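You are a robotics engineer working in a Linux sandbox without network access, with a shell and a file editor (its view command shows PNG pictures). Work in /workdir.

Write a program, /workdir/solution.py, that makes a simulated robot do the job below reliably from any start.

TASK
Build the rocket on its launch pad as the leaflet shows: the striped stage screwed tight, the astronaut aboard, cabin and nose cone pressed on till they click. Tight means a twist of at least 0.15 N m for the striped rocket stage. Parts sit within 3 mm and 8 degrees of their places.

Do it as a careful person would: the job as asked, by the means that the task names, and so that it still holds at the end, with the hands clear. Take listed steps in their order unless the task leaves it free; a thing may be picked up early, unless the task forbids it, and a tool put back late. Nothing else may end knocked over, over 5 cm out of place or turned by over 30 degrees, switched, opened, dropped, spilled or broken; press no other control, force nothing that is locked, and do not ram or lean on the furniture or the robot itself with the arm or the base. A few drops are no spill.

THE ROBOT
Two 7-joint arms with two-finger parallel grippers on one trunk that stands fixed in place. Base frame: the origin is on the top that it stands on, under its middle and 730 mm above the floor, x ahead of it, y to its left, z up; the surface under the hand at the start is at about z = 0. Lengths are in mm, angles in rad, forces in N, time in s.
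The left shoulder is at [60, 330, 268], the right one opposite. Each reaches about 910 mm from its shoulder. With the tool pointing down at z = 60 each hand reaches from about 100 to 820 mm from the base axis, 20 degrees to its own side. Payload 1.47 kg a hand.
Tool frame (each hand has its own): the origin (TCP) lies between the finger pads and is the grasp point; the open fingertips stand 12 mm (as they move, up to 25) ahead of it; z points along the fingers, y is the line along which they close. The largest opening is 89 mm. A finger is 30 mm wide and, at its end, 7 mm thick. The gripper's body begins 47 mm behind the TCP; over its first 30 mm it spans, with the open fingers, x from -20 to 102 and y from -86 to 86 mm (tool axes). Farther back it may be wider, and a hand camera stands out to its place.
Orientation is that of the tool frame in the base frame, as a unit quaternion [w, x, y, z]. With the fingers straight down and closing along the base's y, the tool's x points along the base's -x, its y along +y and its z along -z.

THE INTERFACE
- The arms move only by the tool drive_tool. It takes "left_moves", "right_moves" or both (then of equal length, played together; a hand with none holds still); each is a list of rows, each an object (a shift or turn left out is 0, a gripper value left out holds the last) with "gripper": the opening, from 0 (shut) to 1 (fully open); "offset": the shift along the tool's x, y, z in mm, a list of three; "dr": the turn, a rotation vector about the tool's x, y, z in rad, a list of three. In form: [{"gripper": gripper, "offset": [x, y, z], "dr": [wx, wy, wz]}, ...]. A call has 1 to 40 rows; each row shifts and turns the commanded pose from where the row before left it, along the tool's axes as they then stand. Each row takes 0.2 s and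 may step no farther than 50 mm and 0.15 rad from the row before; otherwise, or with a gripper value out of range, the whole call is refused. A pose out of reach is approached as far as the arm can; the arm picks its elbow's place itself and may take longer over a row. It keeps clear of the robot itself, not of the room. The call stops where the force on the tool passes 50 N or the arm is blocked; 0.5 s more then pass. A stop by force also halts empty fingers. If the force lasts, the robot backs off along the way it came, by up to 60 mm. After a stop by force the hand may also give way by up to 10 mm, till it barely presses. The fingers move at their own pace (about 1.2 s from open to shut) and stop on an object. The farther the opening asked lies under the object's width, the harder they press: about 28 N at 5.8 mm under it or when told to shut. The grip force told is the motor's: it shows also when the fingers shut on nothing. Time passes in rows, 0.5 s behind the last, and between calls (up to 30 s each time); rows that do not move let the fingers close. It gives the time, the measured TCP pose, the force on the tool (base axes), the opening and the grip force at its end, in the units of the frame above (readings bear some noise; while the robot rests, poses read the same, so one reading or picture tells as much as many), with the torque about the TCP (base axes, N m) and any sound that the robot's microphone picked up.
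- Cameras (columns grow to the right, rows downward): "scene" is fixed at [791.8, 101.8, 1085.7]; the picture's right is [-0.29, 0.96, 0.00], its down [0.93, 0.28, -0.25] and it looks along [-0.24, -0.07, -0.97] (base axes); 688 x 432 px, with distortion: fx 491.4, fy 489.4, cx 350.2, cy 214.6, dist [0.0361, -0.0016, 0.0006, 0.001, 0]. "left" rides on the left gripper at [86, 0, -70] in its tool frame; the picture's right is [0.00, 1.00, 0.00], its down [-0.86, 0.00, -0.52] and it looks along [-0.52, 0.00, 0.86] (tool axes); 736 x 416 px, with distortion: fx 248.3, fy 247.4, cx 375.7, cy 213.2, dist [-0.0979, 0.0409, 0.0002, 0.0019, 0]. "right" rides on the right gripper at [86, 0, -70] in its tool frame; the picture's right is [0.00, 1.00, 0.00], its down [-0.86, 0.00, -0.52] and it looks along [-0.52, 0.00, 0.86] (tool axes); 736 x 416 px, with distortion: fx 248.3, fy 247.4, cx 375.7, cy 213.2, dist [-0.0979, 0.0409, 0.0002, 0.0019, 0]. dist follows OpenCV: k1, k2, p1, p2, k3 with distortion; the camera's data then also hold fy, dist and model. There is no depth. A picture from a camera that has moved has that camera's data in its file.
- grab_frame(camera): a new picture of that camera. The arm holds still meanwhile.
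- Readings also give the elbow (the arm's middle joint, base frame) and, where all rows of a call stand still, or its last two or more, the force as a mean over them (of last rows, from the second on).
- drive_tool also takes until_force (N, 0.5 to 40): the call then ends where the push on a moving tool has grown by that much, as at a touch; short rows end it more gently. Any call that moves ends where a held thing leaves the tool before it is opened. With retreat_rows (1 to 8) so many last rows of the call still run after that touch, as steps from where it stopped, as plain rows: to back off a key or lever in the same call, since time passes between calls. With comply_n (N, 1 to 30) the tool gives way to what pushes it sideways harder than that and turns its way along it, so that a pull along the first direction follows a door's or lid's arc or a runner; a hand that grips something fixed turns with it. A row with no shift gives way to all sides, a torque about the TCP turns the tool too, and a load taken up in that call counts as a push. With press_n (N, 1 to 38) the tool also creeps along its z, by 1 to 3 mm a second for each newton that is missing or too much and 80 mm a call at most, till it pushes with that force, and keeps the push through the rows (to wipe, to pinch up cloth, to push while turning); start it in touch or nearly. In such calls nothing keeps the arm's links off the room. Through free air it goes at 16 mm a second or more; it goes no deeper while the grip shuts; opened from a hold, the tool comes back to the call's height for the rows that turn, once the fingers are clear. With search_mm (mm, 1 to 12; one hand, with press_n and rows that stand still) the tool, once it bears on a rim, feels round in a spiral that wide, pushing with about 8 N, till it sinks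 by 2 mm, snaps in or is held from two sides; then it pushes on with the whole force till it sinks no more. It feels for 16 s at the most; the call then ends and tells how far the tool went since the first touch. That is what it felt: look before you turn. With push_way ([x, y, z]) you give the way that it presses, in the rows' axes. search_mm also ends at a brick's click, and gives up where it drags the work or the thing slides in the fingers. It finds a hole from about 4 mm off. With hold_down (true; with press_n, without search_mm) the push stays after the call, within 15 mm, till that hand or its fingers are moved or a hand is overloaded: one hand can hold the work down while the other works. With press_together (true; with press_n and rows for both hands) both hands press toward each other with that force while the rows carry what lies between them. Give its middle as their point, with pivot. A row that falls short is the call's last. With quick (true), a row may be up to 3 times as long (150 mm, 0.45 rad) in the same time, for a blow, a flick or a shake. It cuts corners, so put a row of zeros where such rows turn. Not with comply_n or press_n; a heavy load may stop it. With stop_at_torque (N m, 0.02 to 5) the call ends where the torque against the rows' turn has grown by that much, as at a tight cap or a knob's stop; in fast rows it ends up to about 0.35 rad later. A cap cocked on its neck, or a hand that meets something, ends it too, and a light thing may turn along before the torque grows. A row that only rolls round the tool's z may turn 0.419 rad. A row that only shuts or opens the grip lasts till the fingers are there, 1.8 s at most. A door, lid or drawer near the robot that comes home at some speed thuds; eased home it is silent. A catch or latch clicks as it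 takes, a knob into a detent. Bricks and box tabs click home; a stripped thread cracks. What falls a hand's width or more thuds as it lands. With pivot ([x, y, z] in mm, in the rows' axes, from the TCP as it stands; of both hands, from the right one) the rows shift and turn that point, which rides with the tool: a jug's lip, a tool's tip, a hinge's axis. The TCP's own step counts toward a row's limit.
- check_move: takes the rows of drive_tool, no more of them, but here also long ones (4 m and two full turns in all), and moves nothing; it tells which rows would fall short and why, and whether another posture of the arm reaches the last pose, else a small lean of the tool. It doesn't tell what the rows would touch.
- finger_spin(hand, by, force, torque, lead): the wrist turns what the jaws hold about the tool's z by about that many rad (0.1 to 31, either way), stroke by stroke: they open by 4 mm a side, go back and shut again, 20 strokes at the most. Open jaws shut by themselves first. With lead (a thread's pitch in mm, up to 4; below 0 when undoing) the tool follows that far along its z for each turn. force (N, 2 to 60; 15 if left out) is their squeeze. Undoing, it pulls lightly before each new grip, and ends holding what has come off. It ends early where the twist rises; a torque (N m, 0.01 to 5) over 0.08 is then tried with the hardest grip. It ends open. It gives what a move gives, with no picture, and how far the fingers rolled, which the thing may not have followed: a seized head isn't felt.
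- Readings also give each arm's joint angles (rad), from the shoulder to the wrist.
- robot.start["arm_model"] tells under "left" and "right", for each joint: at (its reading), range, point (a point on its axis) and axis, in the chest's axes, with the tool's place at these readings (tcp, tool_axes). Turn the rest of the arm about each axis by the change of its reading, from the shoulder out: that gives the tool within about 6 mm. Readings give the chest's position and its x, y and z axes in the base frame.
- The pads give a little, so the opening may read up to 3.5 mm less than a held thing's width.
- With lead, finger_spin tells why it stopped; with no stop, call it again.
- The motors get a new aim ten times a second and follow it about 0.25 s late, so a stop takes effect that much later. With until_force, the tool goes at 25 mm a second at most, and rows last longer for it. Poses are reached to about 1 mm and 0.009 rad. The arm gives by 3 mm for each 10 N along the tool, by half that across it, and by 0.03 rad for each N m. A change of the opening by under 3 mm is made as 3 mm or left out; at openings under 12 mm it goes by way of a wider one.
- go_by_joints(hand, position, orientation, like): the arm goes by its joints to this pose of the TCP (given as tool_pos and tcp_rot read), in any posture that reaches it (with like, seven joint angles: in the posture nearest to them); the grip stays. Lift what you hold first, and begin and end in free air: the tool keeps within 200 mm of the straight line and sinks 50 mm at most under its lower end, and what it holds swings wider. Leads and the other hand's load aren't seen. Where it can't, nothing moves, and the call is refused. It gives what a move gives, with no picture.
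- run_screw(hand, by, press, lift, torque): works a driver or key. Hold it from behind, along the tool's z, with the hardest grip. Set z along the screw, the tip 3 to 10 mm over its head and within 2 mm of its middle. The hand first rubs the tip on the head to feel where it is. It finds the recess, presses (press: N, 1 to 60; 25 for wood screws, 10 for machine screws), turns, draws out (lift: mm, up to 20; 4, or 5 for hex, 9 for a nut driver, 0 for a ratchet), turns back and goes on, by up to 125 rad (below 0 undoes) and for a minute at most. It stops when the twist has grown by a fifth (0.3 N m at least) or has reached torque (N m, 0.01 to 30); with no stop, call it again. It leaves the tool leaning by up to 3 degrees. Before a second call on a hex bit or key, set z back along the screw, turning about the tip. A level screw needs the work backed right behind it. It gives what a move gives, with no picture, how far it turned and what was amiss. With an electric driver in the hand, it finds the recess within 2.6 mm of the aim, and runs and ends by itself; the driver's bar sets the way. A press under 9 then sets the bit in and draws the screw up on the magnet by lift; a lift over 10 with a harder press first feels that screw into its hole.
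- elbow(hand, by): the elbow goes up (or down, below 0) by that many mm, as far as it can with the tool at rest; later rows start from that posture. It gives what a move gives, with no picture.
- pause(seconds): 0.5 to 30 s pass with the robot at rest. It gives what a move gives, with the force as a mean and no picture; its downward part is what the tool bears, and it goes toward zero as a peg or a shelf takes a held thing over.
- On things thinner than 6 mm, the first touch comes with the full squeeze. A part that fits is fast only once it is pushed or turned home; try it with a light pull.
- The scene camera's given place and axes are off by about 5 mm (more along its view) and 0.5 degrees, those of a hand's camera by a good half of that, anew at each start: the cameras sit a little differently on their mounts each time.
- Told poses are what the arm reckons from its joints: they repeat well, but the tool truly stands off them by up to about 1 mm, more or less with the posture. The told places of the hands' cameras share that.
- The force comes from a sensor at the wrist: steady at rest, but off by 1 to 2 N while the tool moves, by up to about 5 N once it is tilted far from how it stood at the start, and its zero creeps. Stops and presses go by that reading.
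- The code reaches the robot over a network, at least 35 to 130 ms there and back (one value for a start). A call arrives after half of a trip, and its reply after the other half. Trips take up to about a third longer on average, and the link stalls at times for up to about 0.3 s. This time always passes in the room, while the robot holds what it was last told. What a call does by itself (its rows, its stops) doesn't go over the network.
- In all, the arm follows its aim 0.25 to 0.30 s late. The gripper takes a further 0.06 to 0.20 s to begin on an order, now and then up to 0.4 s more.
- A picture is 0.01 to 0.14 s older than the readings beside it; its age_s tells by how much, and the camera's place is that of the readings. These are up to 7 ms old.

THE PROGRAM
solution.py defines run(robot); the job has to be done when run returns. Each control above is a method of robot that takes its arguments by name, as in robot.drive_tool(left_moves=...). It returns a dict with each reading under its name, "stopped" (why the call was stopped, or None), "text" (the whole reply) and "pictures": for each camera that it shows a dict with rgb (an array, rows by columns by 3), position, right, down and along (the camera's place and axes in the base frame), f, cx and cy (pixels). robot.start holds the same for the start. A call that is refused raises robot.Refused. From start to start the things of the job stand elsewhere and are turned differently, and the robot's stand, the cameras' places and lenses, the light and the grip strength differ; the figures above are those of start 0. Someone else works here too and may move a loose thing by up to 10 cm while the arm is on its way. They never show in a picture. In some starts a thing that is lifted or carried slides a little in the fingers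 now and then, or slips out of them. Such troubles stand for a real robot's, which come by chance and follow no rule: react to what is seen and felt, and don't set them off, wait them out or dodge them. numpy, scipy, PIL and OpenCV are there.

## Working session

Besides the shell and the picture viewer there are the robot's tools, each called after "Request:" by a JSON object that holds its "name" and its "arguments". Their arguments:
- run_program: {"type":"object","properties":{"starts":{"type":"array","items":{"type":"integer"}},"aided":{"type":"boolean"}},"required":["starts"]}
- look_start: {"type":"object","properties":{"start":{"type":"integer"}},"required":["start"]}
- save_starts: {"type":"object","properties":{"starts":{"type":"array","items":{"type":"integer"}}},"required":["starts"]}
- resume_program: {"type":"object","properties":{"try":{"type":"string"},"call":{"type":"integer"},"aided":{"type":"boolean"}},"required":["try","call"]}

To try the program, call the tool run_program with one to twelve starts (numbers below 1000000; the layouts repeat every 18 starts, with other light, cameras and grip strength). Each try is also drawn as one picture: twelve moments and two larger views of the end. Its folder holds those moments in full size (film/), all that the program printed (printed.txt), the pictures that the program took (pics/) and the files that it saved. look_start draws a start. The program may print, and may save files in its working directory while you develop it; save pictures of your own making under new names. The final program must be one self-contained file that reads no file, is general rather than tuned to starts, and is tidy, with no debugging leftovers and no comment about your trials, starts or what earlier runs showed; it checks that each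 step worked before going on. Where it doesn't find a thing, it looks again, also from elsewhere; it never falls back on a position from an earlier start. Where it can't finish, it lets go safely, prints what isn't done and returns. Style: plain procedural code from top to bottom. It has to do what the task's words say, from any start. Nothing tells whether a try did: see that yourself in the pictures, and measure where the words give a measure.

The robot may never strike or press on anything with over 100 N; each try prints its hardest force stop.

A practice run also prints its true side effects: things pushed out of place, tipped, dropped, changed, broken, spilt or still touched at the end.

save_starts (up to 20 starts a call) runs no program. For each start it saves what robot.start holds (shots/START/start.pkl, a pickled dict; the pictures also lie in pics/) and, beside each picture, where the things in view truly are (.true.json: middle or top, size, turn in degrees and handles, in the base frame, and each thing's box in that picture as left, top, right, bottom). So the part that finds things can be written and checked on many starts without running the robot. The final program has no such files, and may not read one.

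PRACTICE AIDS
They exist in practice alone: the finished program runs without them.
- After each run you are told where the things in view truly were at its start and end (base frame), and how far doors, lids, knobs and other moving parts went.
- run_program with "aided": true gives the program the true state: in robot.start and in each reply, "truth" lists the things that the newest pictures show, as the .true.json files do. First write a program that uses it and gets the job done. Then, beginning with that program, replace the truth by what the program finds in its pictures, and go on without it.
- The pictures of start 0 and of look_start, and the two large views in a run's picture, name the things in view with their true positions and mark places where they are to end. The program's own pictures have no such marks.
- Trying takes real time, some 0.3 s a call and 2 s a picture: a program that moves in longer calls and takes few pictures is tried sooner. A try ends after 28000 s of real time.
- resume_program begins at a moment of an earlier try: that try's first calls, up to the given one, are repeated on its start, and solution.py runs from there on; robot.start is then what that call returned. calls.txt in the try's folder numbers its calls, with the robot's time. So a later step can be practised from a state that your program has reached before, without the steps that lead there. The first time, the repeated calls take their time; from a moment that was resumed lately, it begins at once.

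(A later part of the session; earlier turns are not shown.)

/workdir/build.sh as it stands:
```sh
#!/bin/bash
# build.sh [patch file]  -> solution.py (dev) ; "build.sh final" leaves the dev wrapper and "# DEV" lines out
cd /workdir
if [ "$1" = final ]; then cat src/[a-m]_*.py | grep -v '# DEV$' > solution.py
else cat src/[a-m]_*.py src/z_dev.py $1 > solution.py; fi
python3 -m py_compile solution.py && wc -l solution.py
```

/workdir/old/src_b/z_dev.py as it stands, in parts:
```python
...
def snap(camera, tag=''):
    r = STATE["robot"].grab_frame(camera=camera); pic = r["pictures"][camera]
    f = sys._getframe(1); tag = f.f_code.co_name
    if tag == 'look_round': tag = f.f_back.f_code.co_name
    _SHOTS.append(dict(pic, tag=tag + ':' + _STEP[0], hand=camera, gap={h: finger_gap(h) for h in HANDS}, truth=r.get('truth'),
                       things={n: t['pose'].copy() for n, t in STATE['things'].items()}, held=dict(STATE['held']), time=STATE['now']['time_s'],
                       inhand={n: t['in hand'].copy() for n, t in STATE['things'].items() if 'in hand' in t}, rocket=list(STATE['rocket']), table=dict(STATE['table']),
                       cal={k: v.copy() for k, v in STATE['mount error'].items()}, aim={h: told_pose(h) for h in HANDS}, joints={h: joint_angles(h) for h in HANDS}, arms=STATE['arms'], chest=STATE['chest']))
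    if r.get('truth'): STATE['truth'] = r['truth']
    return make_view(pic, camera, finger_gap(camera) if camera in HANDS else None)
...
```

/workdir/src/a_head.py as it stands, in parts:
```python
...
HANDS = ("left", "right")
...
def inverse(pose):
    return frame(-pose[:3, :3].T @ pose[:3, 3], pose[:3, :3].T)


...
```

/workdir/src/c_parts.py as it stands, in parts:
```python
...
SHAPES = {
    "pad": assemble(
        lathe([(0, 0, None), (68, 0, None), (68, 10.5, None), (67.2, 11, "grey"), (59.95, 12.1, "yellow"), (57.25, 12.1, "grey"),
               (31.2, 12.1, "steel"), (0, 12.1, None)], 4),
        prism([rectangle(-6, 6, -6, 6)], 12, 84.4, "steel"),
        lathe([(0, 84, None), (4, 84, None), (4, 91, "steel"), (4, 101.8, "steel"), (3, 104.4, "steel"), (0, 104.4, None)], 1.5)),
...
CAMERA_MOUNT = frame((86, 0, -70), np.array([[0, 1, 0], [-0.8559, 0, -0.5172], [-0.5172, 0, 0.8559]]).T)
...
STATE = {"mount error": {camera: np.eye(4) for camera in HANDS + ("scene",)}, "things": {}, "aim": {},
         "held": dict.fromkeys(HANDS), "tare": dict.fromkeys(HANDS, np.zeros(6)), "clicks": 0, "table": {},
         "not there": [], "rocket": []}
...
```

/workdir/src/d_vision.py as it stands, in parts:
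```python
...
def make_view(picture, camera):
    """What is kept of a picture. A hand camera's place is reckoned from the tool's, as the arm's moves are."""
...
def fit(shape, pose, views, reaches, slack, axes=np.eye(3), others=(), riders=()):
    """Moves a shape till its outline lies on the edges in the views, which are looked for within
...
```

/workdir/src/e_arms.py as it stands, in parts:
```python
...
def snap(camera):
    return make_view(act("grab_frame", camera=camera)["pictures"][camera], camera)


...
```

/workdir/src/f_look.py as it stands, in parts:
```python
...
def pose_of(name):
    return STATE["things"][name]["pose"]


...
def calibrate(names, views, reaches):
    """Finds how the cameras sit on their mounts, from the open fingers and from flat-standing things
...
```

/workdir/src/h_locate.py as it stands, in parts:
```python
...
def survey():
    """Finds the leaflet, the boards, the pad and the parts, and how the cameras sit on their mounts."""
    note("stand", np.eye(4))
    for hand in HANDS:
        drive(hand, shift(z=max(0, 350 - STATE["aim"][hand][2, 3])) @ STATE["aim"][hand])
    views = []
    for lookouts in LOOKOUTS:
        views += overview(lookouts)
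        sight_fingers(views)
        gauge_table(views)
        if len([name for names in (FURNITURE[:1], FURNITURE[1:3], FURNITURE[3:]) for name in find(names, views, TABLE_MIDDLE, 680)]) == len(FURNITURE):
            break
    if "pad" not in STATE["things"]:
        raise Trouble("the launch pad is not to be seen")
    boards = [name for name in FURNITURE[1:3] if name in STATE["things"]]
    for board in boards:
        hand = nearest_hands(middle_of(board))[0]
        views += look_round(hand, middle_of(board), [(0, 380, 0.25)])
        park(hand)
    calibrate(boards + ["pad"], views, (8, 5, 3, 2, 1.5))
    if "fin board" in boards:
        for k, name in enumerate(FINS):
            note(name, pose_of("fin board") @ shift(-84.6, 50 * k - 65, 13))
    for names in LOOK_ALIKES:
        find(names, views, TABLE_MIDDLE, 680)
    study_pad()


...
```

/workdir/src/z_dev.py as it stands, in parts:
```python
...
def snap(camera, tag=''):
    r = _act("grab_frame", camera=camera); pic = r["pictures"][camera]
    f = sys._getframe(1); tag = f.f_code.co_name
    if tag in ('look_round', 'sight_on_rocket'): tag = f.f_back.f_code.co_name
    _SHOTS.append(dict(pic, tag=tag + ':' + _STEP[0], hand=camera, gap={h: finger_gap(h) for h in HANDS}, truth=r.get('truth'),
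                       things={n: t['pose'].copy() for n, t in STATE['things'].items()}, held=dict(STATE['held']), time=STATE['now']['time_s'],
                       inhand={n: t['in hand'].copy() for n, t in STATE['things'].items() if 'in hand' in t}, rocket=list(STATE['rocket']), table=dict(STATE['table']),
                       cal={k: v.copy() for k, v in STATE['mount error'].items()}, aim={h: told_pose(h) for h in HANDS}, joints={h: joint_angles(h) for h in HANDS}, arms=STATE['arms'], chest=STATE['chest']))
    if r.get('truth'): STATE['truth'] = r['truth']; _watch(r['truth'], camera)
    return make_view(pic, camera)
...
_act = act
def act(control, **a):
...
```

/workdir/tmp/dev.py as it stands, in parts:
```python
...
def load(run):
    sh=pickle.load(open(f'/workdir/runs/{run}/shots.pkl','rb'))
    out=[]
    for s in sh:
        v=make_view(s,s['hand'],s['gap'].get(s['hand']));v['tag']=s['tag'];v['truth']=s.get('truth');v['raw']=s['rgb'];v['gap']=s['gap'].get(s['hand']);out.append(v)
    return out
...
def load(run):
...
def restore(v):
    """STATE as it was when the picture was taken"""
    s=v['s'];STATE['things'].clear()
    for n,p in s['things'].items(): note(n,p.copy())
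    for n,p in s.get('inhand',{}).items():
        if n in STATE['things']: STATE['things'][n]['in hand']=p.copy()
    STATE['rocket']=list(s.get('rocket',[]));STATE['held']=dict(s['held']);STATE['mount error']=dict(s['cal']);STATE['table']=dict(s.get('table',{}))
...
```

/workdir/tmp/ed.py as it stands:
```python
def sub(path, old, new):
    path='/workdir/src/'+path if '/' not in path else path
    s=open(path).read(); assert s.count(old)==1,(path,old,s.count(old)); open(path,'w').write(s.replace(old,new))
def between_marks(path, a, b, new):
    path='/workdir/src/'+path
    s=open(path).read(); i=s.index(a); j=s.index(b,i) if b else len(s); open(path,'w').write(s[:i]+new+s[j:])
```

Request:
{"name": "run_program", "arguments": {"starts": [24,25], "aided": true}}

```text
start 24: the program crashed; ended at 10 s after 5 calls; force stops 0; side effects: none; picture: runs/021_start24/film.png
truly, at the start (base frame, mm): launch pad middle [480.0, -35.0, 52.0], turned 138.0 degrees; rocket nozzle middle [391.0, -416.0, 20.0], turned -137.0 degrees; slotted tail section middle [543.0, -451.0, 22.0], turned 118.0 degrees; locking ring middle [631.0, -207.0, 17.0], turned 28.0 degrees; rocket fin middle [587.0, 236.0, 43.0], turned 90.0 degrees; rocket fin middle [537.0, 236.0, 43.0], turned 90.0 degrees; rocket fin middle [487.0, 236.0, 43.0], turned 90.0 degrees; rocket fin middle [437.0, 236.0, 43.0], turned 90.0 degrees; astronaut figure middle [669.0, 110.0, 23.0], turned 63.0 degrees; striped rocket stage middle [385.0, -260.0, 41.0], turned 118.0 degrees; rocket cabin middle [685.0, 234.0, 26.0], turned 106.0 degrees; nose cone middle [535.0, 151.0, 20.0], turned 48.0 degrees; hull board middle [491.0, -297.0, 6.0], turned 83.0 degrees; fin board middle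 [522.0, 297.0, 17.0], turned 90.0 degrees; toy rocket leaflet middle [187.0, -49.0, 133.0], turned 87.0 degrees
truly, at the end (base frame, mm): launch pad middle [480.0, -35.0, 52.0], turned 138.0 degrees; rocket nozzle middle [391.0, -416.0, 20.0], turned -137.0 degrees; slotted tail section middle [543.0, -451.0, 22.0], turned 118.0 degrees; locking ring middle [631.0, -207.0, 17.0], turned 28.0 degrees; rocket fin middle [587.0, 236.0, 43.0], turned 90.0 degrees; rocket fin middle [537.0, 236.0, 43.0], turned 90.0 degrees; rocket fin middle [487.0, 236.0, 43.0], turned 90.0 degrees; rocket fin middle [437.0, 236.0, 43.0], turned 90.0 degrees; astronaut figure middle [669.0, 110.0, 23.0], turned 63.0 degrees; striped rocket stage middle [385.0, -260.0, 41.0], turned 118.0 degrees; rocket cabin middle [685.0, 234.0, 26.0], turned 106.0 degrees; nose cone middle [535.0, 151.0, 20.0], turned 48.0 degrees; hull board middle [491.0, -297.0, 6.0], turned 83.0 degrees
Traceback (most recent call last):
  File "solution.py", line 1891, in run
    print('real', round(_time.time() - t0), 'cpu', round(_time.process_time() - c0), 'pictures', len(_SHOTS), 'sim', STATE['now']['time_s'])
                                                                                                                     ~~~~~~~~~~~~^^^^^^^^^^
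KeyError: 'time_s'

start 25: the program crashed; ended at 9 s after 5 calls; force stops 0; side effects: none; picture: runs/021_start25/film.png
truly, at the start (base frame, mm): launch pad middle [450.0, -60.0, 52.0], turned 90.0 degrees; rocket nozzle middle [686.0, -306.0, 18.0], turned -3.0 degrees; slotted tail section middle [603.0, -151.0, 22.0], turned -96.0 degrees; locking ring middle [369.0, -310.0, 13.0], turned -141.0 degrees; rocket fin middle [563.0, 192.0, 43.0], turned 93.0 degrees; rocket fin middle [513.0, 189.0, 43.0], turned 93.0 degrees; rocket fin middle [464.0, 187.0, 43.0], turned 93.0 degrees; rocket fin middle [414.0, 184.0, 43.0], turned 93.0 degrees; astronaut figure middle [609.0, -38.0, 23.0], turned 49.0 degrees; striped rocket stage middle [506.0, -173.0, 29.0], turned -174.0 degrees; rocket cabin middle [373.0, 290.0, 32.0], turned 163.0 degrees; nose cone middle [366.0, 62.0, 20.0], turned -161.0 degrees; hull board middle [516.0, -364.0, 6.0], turned 83.0 degrees; toy rocket leaflet middle [218.0, -20.0, 133.0], turned 94.0 degrees; fin board middle [495.0, 250.0, 17.0], turned 93.0 degrees
truly, at the end (base frame, mm): launch pad middle [450.0, -60.0, 52.0], turned 90.0 degrees; rocket nozzle middle [686.0, -306.0, 18.0], turned -3.0 degrees; slotted tail section middle [603.0, -151.0, 22.0], turned -96.0 degrees; locking ring middle [369.0, -310.0, 13.0], turned -141.0 degrees; rocket fin middle [563.0, 192.0, 43.0], turned 93.0 degrees; rocket fin middle [513.0, 189.0, 43.0], turned 93.0 degrees; rocket fin middle [464.0, 187.0, 43.0], turned 93.0 degrees; rocket fin middle [414.0, 184.0, 43.0], turned 93.0 degrees; astronaut figure middle [609.0, -38.0, 23.0], turned 49.0 degrees; striped rocket stage middle [506.0, -173.0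, 29.0], turned -174.0 degrees; rocket cabin middle [373.0, 290.0, 32.0], turned 163.0 degrees; nose cone middle [366.0, 62.0, 20.0], turned -161.0 degrees; hull board middle [516.0, -364.0, 6.0], turned 83.0 degrees; fin board middle [495.0, 250.0, 17.0], turned 93.0 degrees
Traceback (most recent call last):
  File "solution.py", line 1891, in run
    print('real', round(_time.time() - t0), 'cpu', round(_time.process_time() - c0), 'pictures', len(_SHOTS), 'sim', STATE['now']['time_s'])
                                                                                                                     ~~~~~~~~~~~~^^^^^^^^^^
KeyError: 'time_s'
```

```bash
cd /workdir && python3 - <<'E'
exec(open('tmp/ed.py').read())
sub('e_arms.py','make_view(act("grab_frame", camera=camera)["pictures"][camera], camera)','make_view(STATE["robot"].grab_frame(camera=camera)["pictures"][camera], camera)')
sub('z_dev.py','r = _act("grab_frame", camera=camera)','r = STATE["robot"].grab_frame(camera=camera)')
E
cat > tmp/t35.py <<'E'
exec(open('/workdir/tmp/dev.py').read())
for run in sys.argv[1:]:
    sh=load(run)
    for h in HANDS:
        d=np.array([v['tool'][:3,:3].T@(np.array(v['s']['position'])-v['told'][:3,3]) for v in sh if v['camera']==h])
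        print(run,h,len(d),d.mean(0),d.std(0),np.abs(d-d.mean(0)).max(0))
E
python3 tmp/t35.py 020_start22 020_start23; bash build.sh
```

```text
020_start22 left 111 [-0.08 -0.31  0.22] [0.45 0.54 0.29] [1.4  1.58 0.93]
020_start22 right 44 [ 0.31 -0.24  0.56] [0.36 0.42 0.25] [0.8  1.34 0.66]
020_start23 left 72 [ 0.33 -0.19  0.09] [0.44 0.42 0.2 ] [1.18 0.98 0.53]
020_start23 right 75 [ 0.38 -0.02  0.47] [0.33 0.3  0.21] [0.76 0.65 0.59]
1893 solution.py
```

```bash
cd /workdir && cat > tmp/t35.py <<'E'
exec(open('/workdir/tmp/dev.py').read())
for run in sys.argv[1:]:
    sh=load(run)
    for h in HANDS:
        V=[v for v in sh if v['camera']==h]
        d=np.array([(np.array(v['s']['position'])-v['told'][:3,3]) for v in V])
        print(run,h,len(d),d.mean(0),d.std(0),np.abs(d-d.mean(0)).max(0))
        # constant in base + constant in tool
        A=np.vstack([np.hstack([np.eye(3),v['tool'][:3,:3]]) for v in V]);x=np.linalg.lstsq(A,d.ravel(),rcond=None)[0]
        r=(d.ravel()-A@x).reshape(-1,3);print('    ',x,r.std(0),np.abs(r).max(0))
E
python3 tmp/t35.py 020_start22 020_start23
```

```text
020_start22 left 111 [-0.29  0.61 -0.2 ] [0.3  0.26 0.27] [1.16 0.69 0.74]
     [-0.46  0.67  0.01  0.31  0.    0.2 ] [0.26 0.2  0.26] [1.25 0.59 0.78]
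020_start22 right 44 [ 0.07  0.56 -0.57] [0.27 0.26 0.23] [0.7  0.58 0.64]
     [-0.03  0.52 -0.46  0.2   0.02  0.11] [0.22 0.24 0.24] [0.42 0.57 0.64]
020_start23 left 72 [ 0.44  0.45 -0.01] [0.22 0.26 0.22] [0.55 0.56 0.61]
     [0.35 0.5  0.03 0.25 0.05 0.09] [0.18 0.16 0.21] [0.67 0.37 0.57]
020_start23 right 75 [ 0.52  0.04 -0.42] [0.27 0.21 0.23] [0.78 0.48 0.68]
     [ 0.4   0.05 -0.49  0.28  0.01 -0.03] [0.18 0.17 0.22] [0.5  0.49 0.63]
```

```bash
cd /workdir && cat > tmp/t36.py <<'E'
exec(open('/workdir/tmp/dev.py').read())
for run in sys.argv[1:]:
    sh=load(run)
    V=[v for v in sh if v['tag'].startswith('study_pad')]
    nxt=sh[sh.index(V[-1])+1] if False else [v for v in sh if v['tag'].startswith('locate')][0]
    for mode in ('tcp','cam'):
        restore(nxt)
        for v in V:
            h=v['camera']
            v.setdefault('t0',v['told'].copy())
            v['told']=v['t0'].copy()
            if mode=='cam':
                off=np.mean([np.array(u['s']['position'])-u.get('t0',u['told'])[:3,3] for u in sh if u['camera']==h],0)
                v['told'][:3,3]=np.array(v['s']['position'])-off
            v['tool']=v['told']@inverse(CAMERA_MOUNT)
        calibrate(['pad'],V,(3,2,1.5,1.5))
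        d=np.array([(fit(SHAPES['pad'],pose_of('pad'),[v],(2,1.5,1.5),(3,3,3,.001,.001,.001))-pose_of('pad'))[:3,3] for v in V])
        print(run,mode,len(V),pose_of('pad')[:3,3],d.std(0),[d[[v['camera']==h for v in V]].mean(0) for h in HANDS],[d[[v['camera']==h for v in V]].std(0) for h in HANDS])
E
python3 tmp/t36.py 020_start22 020_start23 019_start19 2>&1 | tail -8
```

```text
020_start22 cam 10 [420.69 -40.73   0.58] [0.13 0.15 0.2 ] [array([-0.06, -0.  ,  0.02]), array([ 0.03, -0.06, -0.1 ])] [array([0.08, 0.16, 0.17]), array([0.14, 0.15, 0.2 ])]
020_start23 tcp 10 [469.78 -37.3    0.27] [0.29 0.33 0.15] [array([ 0.16,  0.13, -0.01]), array([-0.15, -0.15,  0.06])] [array([0.27, 0.37, 0.09]), array([0.22, 0.2 , 0.19])]
020_start23 cam 10 [469.55 -37.18   0.29] [0.31 0.46 0.19] [array([ 0.24,  0.21, -0.04]), array([-0.19, -0.18,  0.16])] [array([0.23, 0.51, 0.18]), array([0.23, 0.29, 0.12])]
Traceback (most recent call last):
  File "/workdir/tmp/t36.py", line 3, in <module>
    sh=load(run)
  File "<string>", line 84, in load
IndexError: list index out of range
```

Request:
{"name": "run_program", "arguments": {"starts": [24,25], "aided": true}}

```text
start 24: the program ran to its end; ended at 931 s after 568 calls; force stops 0; side effects: none; picture: runs/022_start24/film.png
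truly, at the start (base frame, mm): launch pad middle [480.0, -35.0, 52.0], turned 138.0 degrees; rocket nozzle middle [391.0, -416.0, 20.0], turned -137.0 degrees; slotted tail section middle [543.0, -451.0, 22.0], turned 118.0 degrees; locking ring middle [631.0, -207.0, 17.0], turned 28.0 degrees; rocket fin middle [587.0, 236.0, 43.0], turned 90.0 degrees; rocket fin middle [537.0, 236.0, 43.0], turned 90.0 degrees; rocket fin middle [487.0, 236.0, 43.0], turned 90.0 degrees; rocket fin middle [437.0, 236.0, 43.0], turned 90.0 degrees; astronaut figure middle [669.0, 110.0, 23.0], turned 63.0 degrees; striped rocket stage middle [385.0, -260.0, 41.0], turned 118.0 degrees; rocket cabin middle [685.0, 234.0, 26.0], turned 106.0 degrees; nose cone middle [535.0, 151.0, 20.0], turned 48.0 degrees; hull board middle [491.0, -297.0, 6.0], turned 83.0 degrees; fin board middle [522.0, 297.0, 17.0], turned 90.0 degrees; toy rocket leaflet middle [187.0, -49.0, 133.0], turned 87.0 degrees
truly, at the end (base frame, mm): launch pad middle [480.0, -35.0, 52.0], turned 138.0 degrees; rocket nozzle middle [480.0, -35.0, 24.0], turned 0.0 degrees; slotted tail section middle [479.0, -35.0, 58.0], turned 138.0 degrees; locking ring middle [480.0, -35.0, 85.0], turned 34.0 degrees; rocket fin middle [453.0, -12.0, 49.0], turned 138.0 degrees; rocket fin middle [503.0, -9.0, 49.0], turned 48.0 degrees; rocket fin middle [456.0, -62.0, 49.0], turned -132.0 degrees; rocket fin middle [506.0, -59.0, 49.0], turned -42.0 degrees; striped rocket stage middle [480.0, -35.0, 118.0], turned 131.0 degrees; rocket cabin middle [480.0, -35.0, 160.0], turned 91.0 degrees; nose cone middle [480.0, -35.0, 208.0], turned -175.0 degrees; green test lead middle [381.0, 540.0, 3.0]; green lead plug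 middle [281.0, 502.0, 7.0], turned 90.0 degrees; hull board middle [491.0, -297.0, 6.0], turned 83.0 degrees; fin board middle [521.0, 297.0, 17.0], turned 90.0 degrees; green lead plug middle [281.0, 578.0, 7.0], turned 90.0 degrees
put_on tail: the tail is no longer where it was
TRUTH slid ring [-0.5  0.   2.5] dtilt 1.0
TRUTH slid nose [0.9 0.9 2.4] dtilt 0.0
Not done: nothing
real 1364 cpu 140 pictures 116 sim 931.4

start 25: the program ran to its end; ended at 899 s after 557 calls; force stops 0; side effects: none; picture: runs/022_start25/film.png
truly, at the start (base frame, mm): launch pad middle [450.0, -60.0, 52.0], turned 90.0 degrees; rocket nozzle middle [686.0, -306.0, 18.0], turned -3.0 degrees; slotted tail section middle [603.0, -151.0, 22.0], turned -96.0 degrees; locking ring middle [369.0, -310.0, 13.0], turned -141.0 degrees; rocket fin middle [563.0, 192.0, 43.0], turned 93.0 degrees; rocket fin middle [513.0, 189.0, 43.0], turned 93.0 degrees; rocket fin middle [464.0, 187.0, 43.0], turned 93.0 degrees; rocket fin middle [414.0, 184.0, 43.0], turned 93.0 degrees; astronaut figure middle [609.0, -38.0, 23.0], turned 49.0 degrees; striped rocket stage middle [506.0, -173.0, 29.0], turned -174.0 degrees; rocket cabin middle [373.0, 290.0, 32.0], turned 163.0 degrees; nose cone middle [366.0, 62.0, 20.0], turned -161.0 degrees; hull board middle [516.0, -364.0, 6.0], turned 83.0 degrees; toy rocket leaflet middle [218.0, -20.0, 133.0], turned 94.0 degrees; fin board middle [495.0, 250.0, 17.0], turned 93.0 degrees
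truly, at the end (base frame, mm): launch pad middle [450.0, -59.0, 52.0], turned 90.0 degrees; rocket nozzle middle [450.0, -59.0, 24.0], turned 40.0 degrees; slotted tail section middle [450.0, -59.0, 58.0], turned -90.0 degrees; locking ring middle [450.0, -60.0, 85.0], turned -149.0 degrees; rocket fin middle [450.0, -24.0, 49.0], turned 90.0 degrees; rocket fin middle [415.0, -60.0, 49.0], turned -180.0 degrees; rocket fin middle [486.0, -60.0, 49.0], turned 0.0 degrees; rocket fin middle [450.0, -95.0, 49.0], turned -90.0 degrees; striped rocket stage middle [450.0, -59.0, 118.0], turned -157.0 degrees; rocket cabin middle [450.0, -59.0, 160.0], turned 120.0 degrees; nose cone middle [450.0, -59.0, 208.0], turned -44.0 degrees; green test lead middle [381.0, 490.0, 3.0]; green lead plug middle [281.0, 452.0, 7.0], turned 90.0 degrees; fin board middle [495.0, 250.0, 17.0], turned 93.0 degrees; hull board middle [516.0, -364.0, 6.0], turned 83.0 degrees; toy rocket leaflet middle [218.0, -20.0, 133.0], turned 94.0 degrees
TRUTH slid tail [ 2.   0.7 -1.8] dtilt 0.0
TRUTH slid nose [0.1 0.4 3. ] dtilt 0.0
Not done: nothing
real 1316 cpu 141 pictures 106 sim 898.6
```

View /workdir/runs/022_start24/film.png

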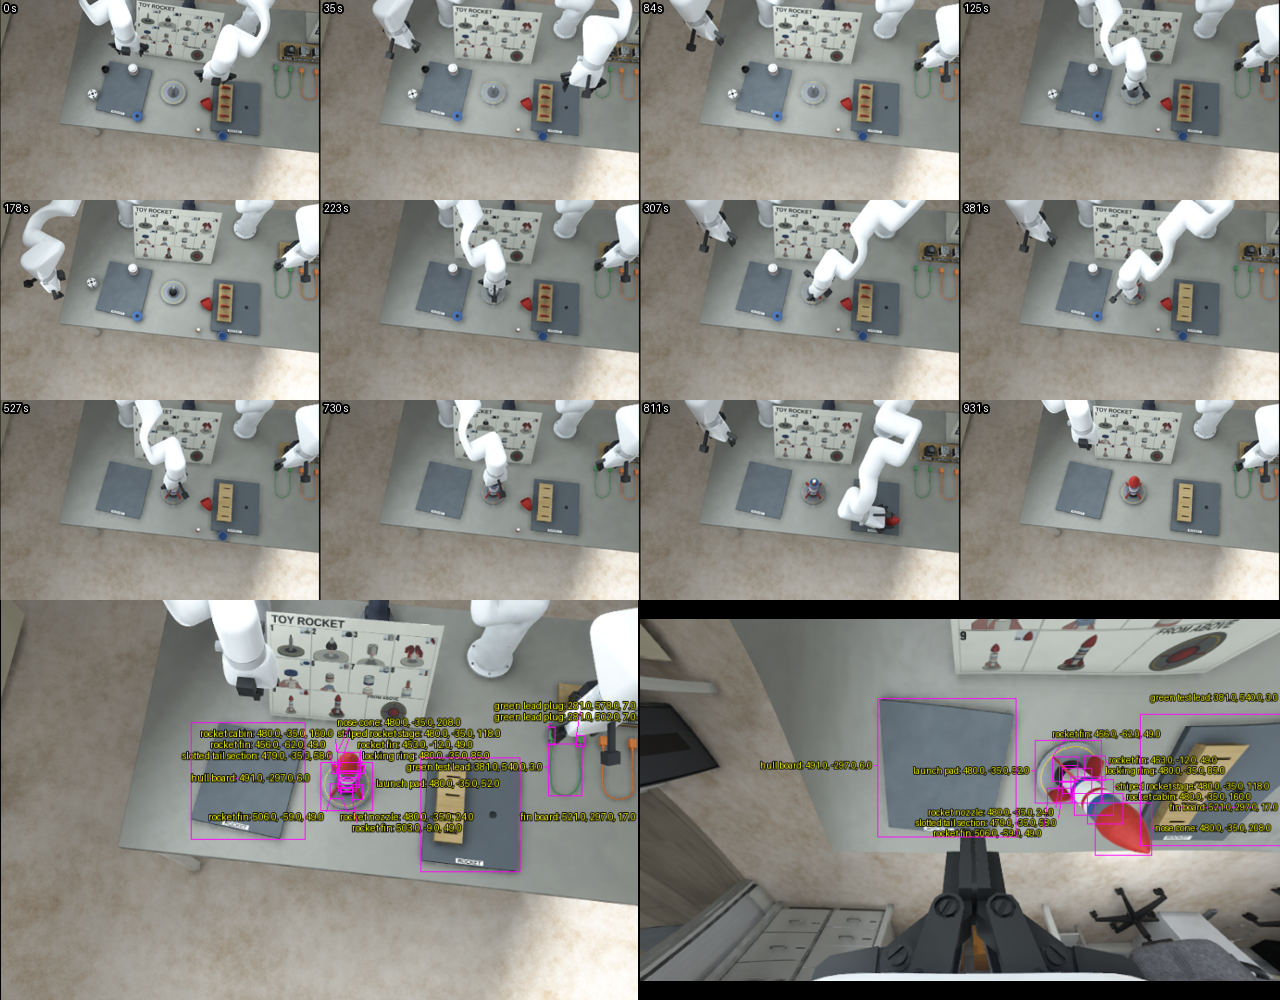

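```bash
cd /workdir && cp solution.py old/sol_022.py && grep -v 'in hand evidence\|pixels' runs/022_start24/log.txt | sed -n '/== 2 /,/== 3 /p;/== 8 /,$p' | cut -c1-190
```

```text
== 2 put_on tail time 139.1 call 72 real 179 shots 25
   search stage 2 130 none
   search tail 2 130 0.58 at [ 542.9 -450.4   23.6] tilt 0 | truth off [-0.1  0.6  1.6] tilt 0 dyaw 0.2
   seat check [-267.23 -324.35  -35.  ] deg [ -0.13  -0.12 -20.11]
   mounting cost right 0.248674234516362
   last look, share 0.00 [-0.    0.    0.01] deg [-0.  0.  0.]
put_on tail: the tail is no longer where it was
   search stage 2 130 none
   search tail 2 130 0.12 at [ 472.8 -468.9   27.2] tilt 129 | truth off [-8.2 -1.9  5.2] tilt 0 dyaw -40.2
   search tail 3 260 0.43 at [ 479.9 -466.9   21.7] tilt 179 | truth off [-1.1  0.1 -0.3] tilt 0 dyaw 0.2
   search stage 2 130 none
   search tail 2 130 0.59 at [ 480.8 -467.1   23.5] tilt 0 | truth off [-0.2 -0.1  1.5] tilt 0 dyaw -0.1
   seat check [-321.04 -289.15  -35.21] deg [ -0.14  -0.13 -21.28]
   mounting cost right 0.20104890539527856
   last look, share 0.53 [-0.02  0.04 -0.01] deg [-0.01 -0.01  0.01]
   gripped tail 47.6 27.5
   truth in hand tail [0.3 0.  2. ] dtilt -0.1
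   in hand [ 0.   -0.04  0.22] deg [-0.03  0.05 -0.  ]
   truth in hand tail [ 0.2 -0.   1.8] dtilt 0.0
   in hand [-0.11  0.02  0.11] deg [ 0.05  0.05 -0.01]
   track [0.64 0.64 0.63] [0.13 0.   0.01] yaw 0.0
   pad moved [ 0.09 -0.1   0.01] deg [-0.01  0.    0.03]
   guide pad [ 0.01  0.01 -0.  ] deg [-0.01  0.    0.02]
   left 0.4 [-0.11 -0.04] [-0.8  -0.4   1.3   0.02 -0.03  0.01]
   track [0.63 0.62 0.61] [-0.27  0.36  0.19] yaw 0.0
   over seat [0.67 0.67] [-0.08 -0.07]
   seat check [ 0.   -0.   -0.08] deg [0. 0. 0.]
== 3 put_on fin 1 time 224.2 call 121 real 285 shots 39
== 8 put_on stage time 433.7 call 258 real 540 shots 69
   search stage 2 130 0.67 at [ 384.5 -260.1   42. ] tilt 0 | truth off [-0.5 -0.1  1. ] tilt 0 dyaw -0.0
   seat check [-107.51 -219.35  -77.97] deg [-0.06 -0.14 -1.47]
   mounting cost right 0.7148117354154838
   last look, share 0.63 [-0.04  0.02 -0.1 ] deg [0.   0.   2.49]
   gripped stage 47.6 27.5
   truth in hand stage [-0.2 -0.2  0.9] dtilt 0.0
   in hand [-0.46  0.02 -0.07] deg [0.1  0.1  0.05]
   truth in hand stage [0.7 1.  1.4] dtilt 0.0
   in hand [-0.01  0.01 -0.05] deg [-0.    0.07  0.14]
   track [0.63 0.63 0.61] [ 0.14 -0.05  0.02] yaw -0.0
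   pad moved [ 0.05 -0.14  0.02] deg [-0.01  0.   -0.05]
   guide pad [ 0.07 -0.09 -0.02] deg [ 0.    0.   -0.02]
   left 4.6 [-0.22 -0.03] [-0.6  -0.5   1.   -0.01 -0.06  0.  ]
   track [0.64 0.63 0.62] [-0.01  0.08 -0.04] yaw 0.1
   over seat [0.31 0.66] [-0.43  4.88]
   seat check [-0.01  0.01  4.88] deg [ 0. -0. -0.]
== 9 screw_tight stage time 471.2 call 284 real 587 shots 75
   track [0.66 0.65 0.64] [0.19 0.23 0.01] yaw 0.1
   track [0.64 0.64 0.63] [ 0.52 -0.25 -0.08] yaw 0.1
   over seat [0.26 0.67] [0.4  4.77]
   stage from tool [-0.59 -0.2  47.3 ] deg [ -29.11 -177.55   -0.1 ]
   roll -1.34 False [ 0.8   0.8  12.7  -0.25  0.37  0.02] [480.  -35.3 143.2]
   roll -0.06 False [-2.2  -0.4  13.4  -0.18  0.06  0.03] [479.7 -34.9 143.1]
   roll 1.2 False [ 1.1   1.2  11.5  -0.25  0.09  0.02] [479.3 -34.5 142.8]
   roll 2.47 False [ 1.5   0.4  13.7   0.02  0.14  0.03] [479.8 -34.5 142.5]
   track [0.65 0.65 0.64] [-0.1   0.05 -0.51] yaw 0.1
   over seat [0.28 0.68] [0.01 4.41]
   stage from tool [-0.86  1.03 43.93] deg [ -35.15 -176.52   -0.16]
   roll -1.28 False [ 0.   -1.3  13.   -0.16  0.04  0.04] [480.  -35.2 142.9]
   roll -0.03 False [-3.4  -1.6  15.   -0.16 -0.2   0.04] [479.3 -35.2 142.4]
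   roll 1.22 False [ 0.9   2.1  13.8  -0.45  0.1   0.04] [479.2 -34.6 142.3]
   roll 2.47 False [ 0.6   0.4  13.   -0.21 -0.01  0.04] [479.7 -34.6 142. ]
   track [0.62 0.61 0.6 ] [ 0.3  -0.22 -0.35] yaw -0.2
   over seat [0.29 0.68] [0.17 3.77]
   stage from tool [-0.98  0.52 43.76] deg [ 35.31 176.43   0.21]
   roll -1.29 False [ 1.3   1.8  11.9  -0.18  0.41  0.02] [479.8 -35.1 142.8]
   roll -0.03 False [-0.3  -0.2  12.1  -0.19  0.08  0.02] [479.7 -34.9 142.4]
   roll 1.22 False [ 2.7   2.   12.6  -0.31  0.19  0.02] [479.7 -34.9 142.1]
   roll 2.46 False [-1.2  -1.3  14.5  -0.19  0.06  0.03] [479.5 -35.2 141.9]
   track [0.61 0.6  0.59] [ 0.42 -0.13 -0.32] yaw 0.1
   over seat [0.32 0.66] [0.28 3.14]
   stage from tool [-0.7   1.54 44.05] deg [ 36.05 176.17   0.23]
   roll -1.28 False [ 2.8   1.4  11.6  -0.23  0.14  0.03] [479.5 -34.4 143.4]
   roll -0.04 False [-0.7   0.2  14.2  -0.29  0.03  0.02] [480.  -34.8 143.2]
   roll 1.23 False [ 0.4   0.4  12.5  -0.25  0.06  0.02] [480.  -35.1 143.1]
   roll 2.47 False [-1.5  -2.4  15.4   0.01  0.07  0.02] [479.6 -35.3 142.8]
   track [0.6  0.59 0.58] [-0.27  0.08 -0.09] yaw -0.1
   over seat [0.37 0.65] [0.76 2.16]
   stage from tool [-0.28  1.44 44.85] deg [ 36.19 176.06   0.25]
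   roll -1.29 False [ 2.9   2.3  11.2  -0.28  0.13  0.04] [479.4 -34.2 143.2]
   roll -0.03 False [ 0.8   0.3  12.5   0.06 -0.15  0.03] [480.1 -34.6 142.8]
   roll 1.22 False [ 0.3  -1.1  15.8  -0.31  0.12  0.03] [480.4 -35.3 142.4]
   roll 1.91 True [-1.2  -0.1   1.2  -0.04 -0.01 -0.08] [479.7 -35.8 142.5]
   tighten 1.92 [-0.5  -0.9  18.7  -0.09  0.45  0.16] [479.6 -35.9 142.4]
   tighten 1.95 [-1.8  -1.2  19.1  -0.12  0.14  0.2 ] [479.6 -35.9 142.4]
   tighten 1.97 [-1.5  -1.3  18.8  -0.13  0.18  0.23] [479.6 -35.9 142.4]
   tighten 1.99 [-1.8  -1.2  19.1  -0.11  0.17  0.23] [479.6 -35.9 142.4]
   tighten 2.02 [-1.3  -1.6  19.3  -0.04  0.23  0.3 ] [479.5 -35.9 142.4]
   track [0.62 0.6  0.6 ] [-0.94  0.22 -0.21] yaw -0.0
   over seat [0.68 0.68] [1.5  1.57]
== 10 put_on cabin time 637.7 call 385 real 992 shots 82
   search cabin 2 130 0.55 at [684.1 233.8  27.1] tilt 16 | truth off [-0.9 -0.2  1.1] tilt 16 dyaw 0.0
   seat check [ 100.47  319.   -132.39] deg [-6.23 14.95 -6.27]
   mounting cost left inf
   mounting cost right inf
   turning cost left 0.777453840028054
   last look, share 0.53 [ 0.06  0.04 -0.05] deg [ 0.29 -0.22  0.12]
   gripped cabin 47.9 26.8
   truth in hand cabin [0.9 0.  0.5] dtilt 0.2
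   in hand [-0.27 -0.21 -0.14] deg [-0.06 -0.1  -5.37]
   search cabin 2 130 0.53 at [603.2 352.9  33.2] tilt 0 | truth off [-0.8 -0.1  1.2] tilt 0 dyaw -0.0
   seat check [ 146.8   379.67 -126.96] deg [ -0.03   0.04 -10.68]
   mounting cost left 0.08455054525646093
   last look, share 0.53 [-0.02  0.1  -0.02] deg [ -0.    -0.01 -19.47]
   gripped cabin 47.3 27.3
   truth in hand cabin [ 0.9 -0.8  0.2] dtilt -0.1
   in hand [-0.43 -0.08  0.06] deg [-0.02  0.22 -0.16]
   truth in hand cabin [0.7 0.4 0.8] dtilt 0.0
   in hand [-0.06  0.01  0.03] deg [-0.04  0.1   0.03]
   track [0.65 0.64 0.63] [-0.47  0.17  0.31] yaw -0.1
   pad moved [-0.19  0.46  0.31] deg [-0.02  0.05 -0.14]
   guide stage [0.11 0.03 0.01] deg [-0.01 -0.   -0.  ]
   left 2.1 [ 0.1  -0.14] [ 0.1   0.2   0.5  -0.04  0.01 -0.01]
   track [0.65 0.65 0.64] [-0.04 -0.09  0.  ] yaw 0.0
   over seat [0.55 0.55] [1.41 1.52]
   seat check [ 0.   -0.    1.41] deg [ 0. -0.  0.]
== 11 press_home cabin time 713.3 call 432 real 1080 shots 92
   track [0.59 0.61 0.61] [0.37 0.02 1.15] yaw 0.4
   press 9 [-0.2   0.09 -0.5 ] [ 1.5 -0.1  7.4  0.   0.   0. ]
   press 15 [-0.4  -0.01 -0.8 ] [ 0.1   0.7  13.7   0.01 -0.02  0.  ]
   . 733.4 drive_tool right  [478.5, -35.3, 180.8] F [1.8, 1.3, 15.8] gap 0.0 heard: snap
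   press 21 [ 0.   -0.01 -1.8 ] [ 0.9  -0.5  20.8  -0.07  0.13  0.03]
== 12 put_on astronaut time 739.2 call 448 real 1122 shots 93
   search astronaut 2 130 0.54 at [668.8 109.9  25.6] tilt 1 | truth off [-0.2 -0.1  2.6] tilt 0 dyaw -0.0
   seat check [ 198.6   132.14 -151.93] deg [-0.18  0.2  -9.15]
   mounting cost left 1.1654081057799905
   last look, share 0.51 [-0.    0.07 -0.12] deg [ 0.    0.   -0.52]
   gripped astronaut 16.0 27.6
   truth in hand astronaut [ 0.6 -0.4  1.9] dtilt -0.1
   in hand [ 0.59 -0.01  0.04] deg [ 0.03 -0.04 -0.02]
   truth in hand astronaut [0.4 0.  2. ] dtilt 0.0
   in hand [ 0.04 -0.04  0.01] deg [ 0.02 -0.04 -0.05]
   track [0.61 0.61 0.61] [-0.02 -0.17 -0.27] yaw -0.5
   pad moved [-0.14 -0.09 -0.27] deg [ 0.01  0.16 -0.52]
   guide cabin [-0.    0.3  -0.03] deg [-0.01 -0.01 -0.  ]
   left 0.8 [ 0.12 -0.41] [-0.8   0.8   3.2   0.02  0.11  0.  ]
   track [0.61 0.61 0.6 ] [-0.31 -0.19 -0.16] yaw -0.0
   over seat [0.64 0.64] [-0.09 -0.09]
   seat check [-0.    0.   -0.09] deg [0. 0. 0.]
== 13 put_on nose time 780.3 call 475 real 1169 shots 99
   search nose 2 130 0.62 at [534.9 151.2  20.9] tilt 115 | truth off [-0.1  0.2  0.9] tilt 115 dyaw -0.0
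   seat check [  88.32 -145.29 -137.99] deg [112.45 -24.23   2.18]
   mounting cost left inf
   turning cost left 8.319180947394024
   last look, share 0.66 [-0.09 -0.02 -0.  ] deg [-0.04  0.04 -5.35]
   gripped nose 54.7 27.1
   truth in hand nose [0.8 0.4 1. ] dtilt -0.1
   in hand [ 0.6  -0.01 -0.07] deg [ 0.   -0.02  0.14]
   search nose 2 130 0.63 at [617.8 457.8  21. ] tilt 118 | truth off [-0.2 -0.2  1. ] tilt 118 dyaw 0.0
   search nose 2 130 0.64 at [618.2 457.8  21.7] tilt 118 | truth off [ 0.2 -0.2  1.7] tilt 118 dyaw -0.0
   seat check [-325.94 -356.43 -135.43] deg [108.24 -47.76  -1.38]
   mounting cost left inf
   turning cost left 6.098288912932375
   last look, share 0.65 [-0.03  0.05 -0.02] deg [-0.04 -0.03  3.44]
   gripped nose 53.6 27.4
   truth in hand nose [ 1.2 -0.2  1.2] dtilt -0.0
   in hand [ 0.61 -0.05 -0.13] deg [ 0.   -0.07  0.03]
   search nose 2 130 0.60 at [601.8 349.   48.3] tilt 0 | truth off [-0.2  0.   1.3] tilt 0 dyaw 0.0
   seat check [ 293.18 -277.04 -159.92] deg [ 0.01 -0.03 -5.02]
   mounting cost left 2.011272520677351
   last look, share 0.56 [ 0.33 -0.11 -0.34] deg [-0.    0.01 -0.48]
   gripped nose 53.6 26.9
   truth in hand nose [ 0.3 -0.1  1.6] dtilt -0.2
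   in hand [-0.08 -0.04 -0.06] deg [0.02 0.   0.02]
TRUTH slid nose [0.9 0.9 2.4] dtilt 0.0
   in hand [-0.   -0.02 -0.05] deg [0.01 0.   0.02]
   track [0.53 0.53 0.52] [ 0.08  0.64 -0.11] yaw 0.2
   pad moved [ 0.53  0.36 -0.11] deg [0.01 0.05 0.2 ]
   guide cabin [-0.03  0.14 -0.  ] deg [ 0. -0.  0.]
   left 2.2 [ 0.37 -0.57] [-0.4   0.1   0.7   0.   -0.06  0.  ]
   track [0.65 0.64 0.63] [-0.03 -0.69 -0.04] yaw 0.0
   over seat [0.63 0.65] [1.65 2.04]
   seat check [-0.   -0.    1.65] deg [-0.  0.  0.]
== 14 press_home nose time 902.4 call 552 real 1319 shots 115
   track [0.63 0.62 0.61] [0.17 0.63 0.14] yaw 0.2
   press 9 [0.02 0.5  0.13] [ 0.3  -0.2   7.7  -0.02 -0.03  0.01]
   press 15 [ 0.32  0.7  -0.07] [-0.9  -0.7  14.2   0.03  0.02  0.  ]
   press 21 [ 0.22  0.5  -0.17] [-0.3   0.3  19.7   0.02  0.05  0.01]
   . 922.4 drive_tool right  [480.5, -37.2, 266.4] F [-0.8, -0.1, 24.2] gap 0.0 heard: snap
   press 27 [-0.08  0.2  -1.07] [-0.2  -1.   26.4   0.01  0.06  0.01]
Not done: nothing
real 1364 cpu 140 pictures 116 sim 931.4
```

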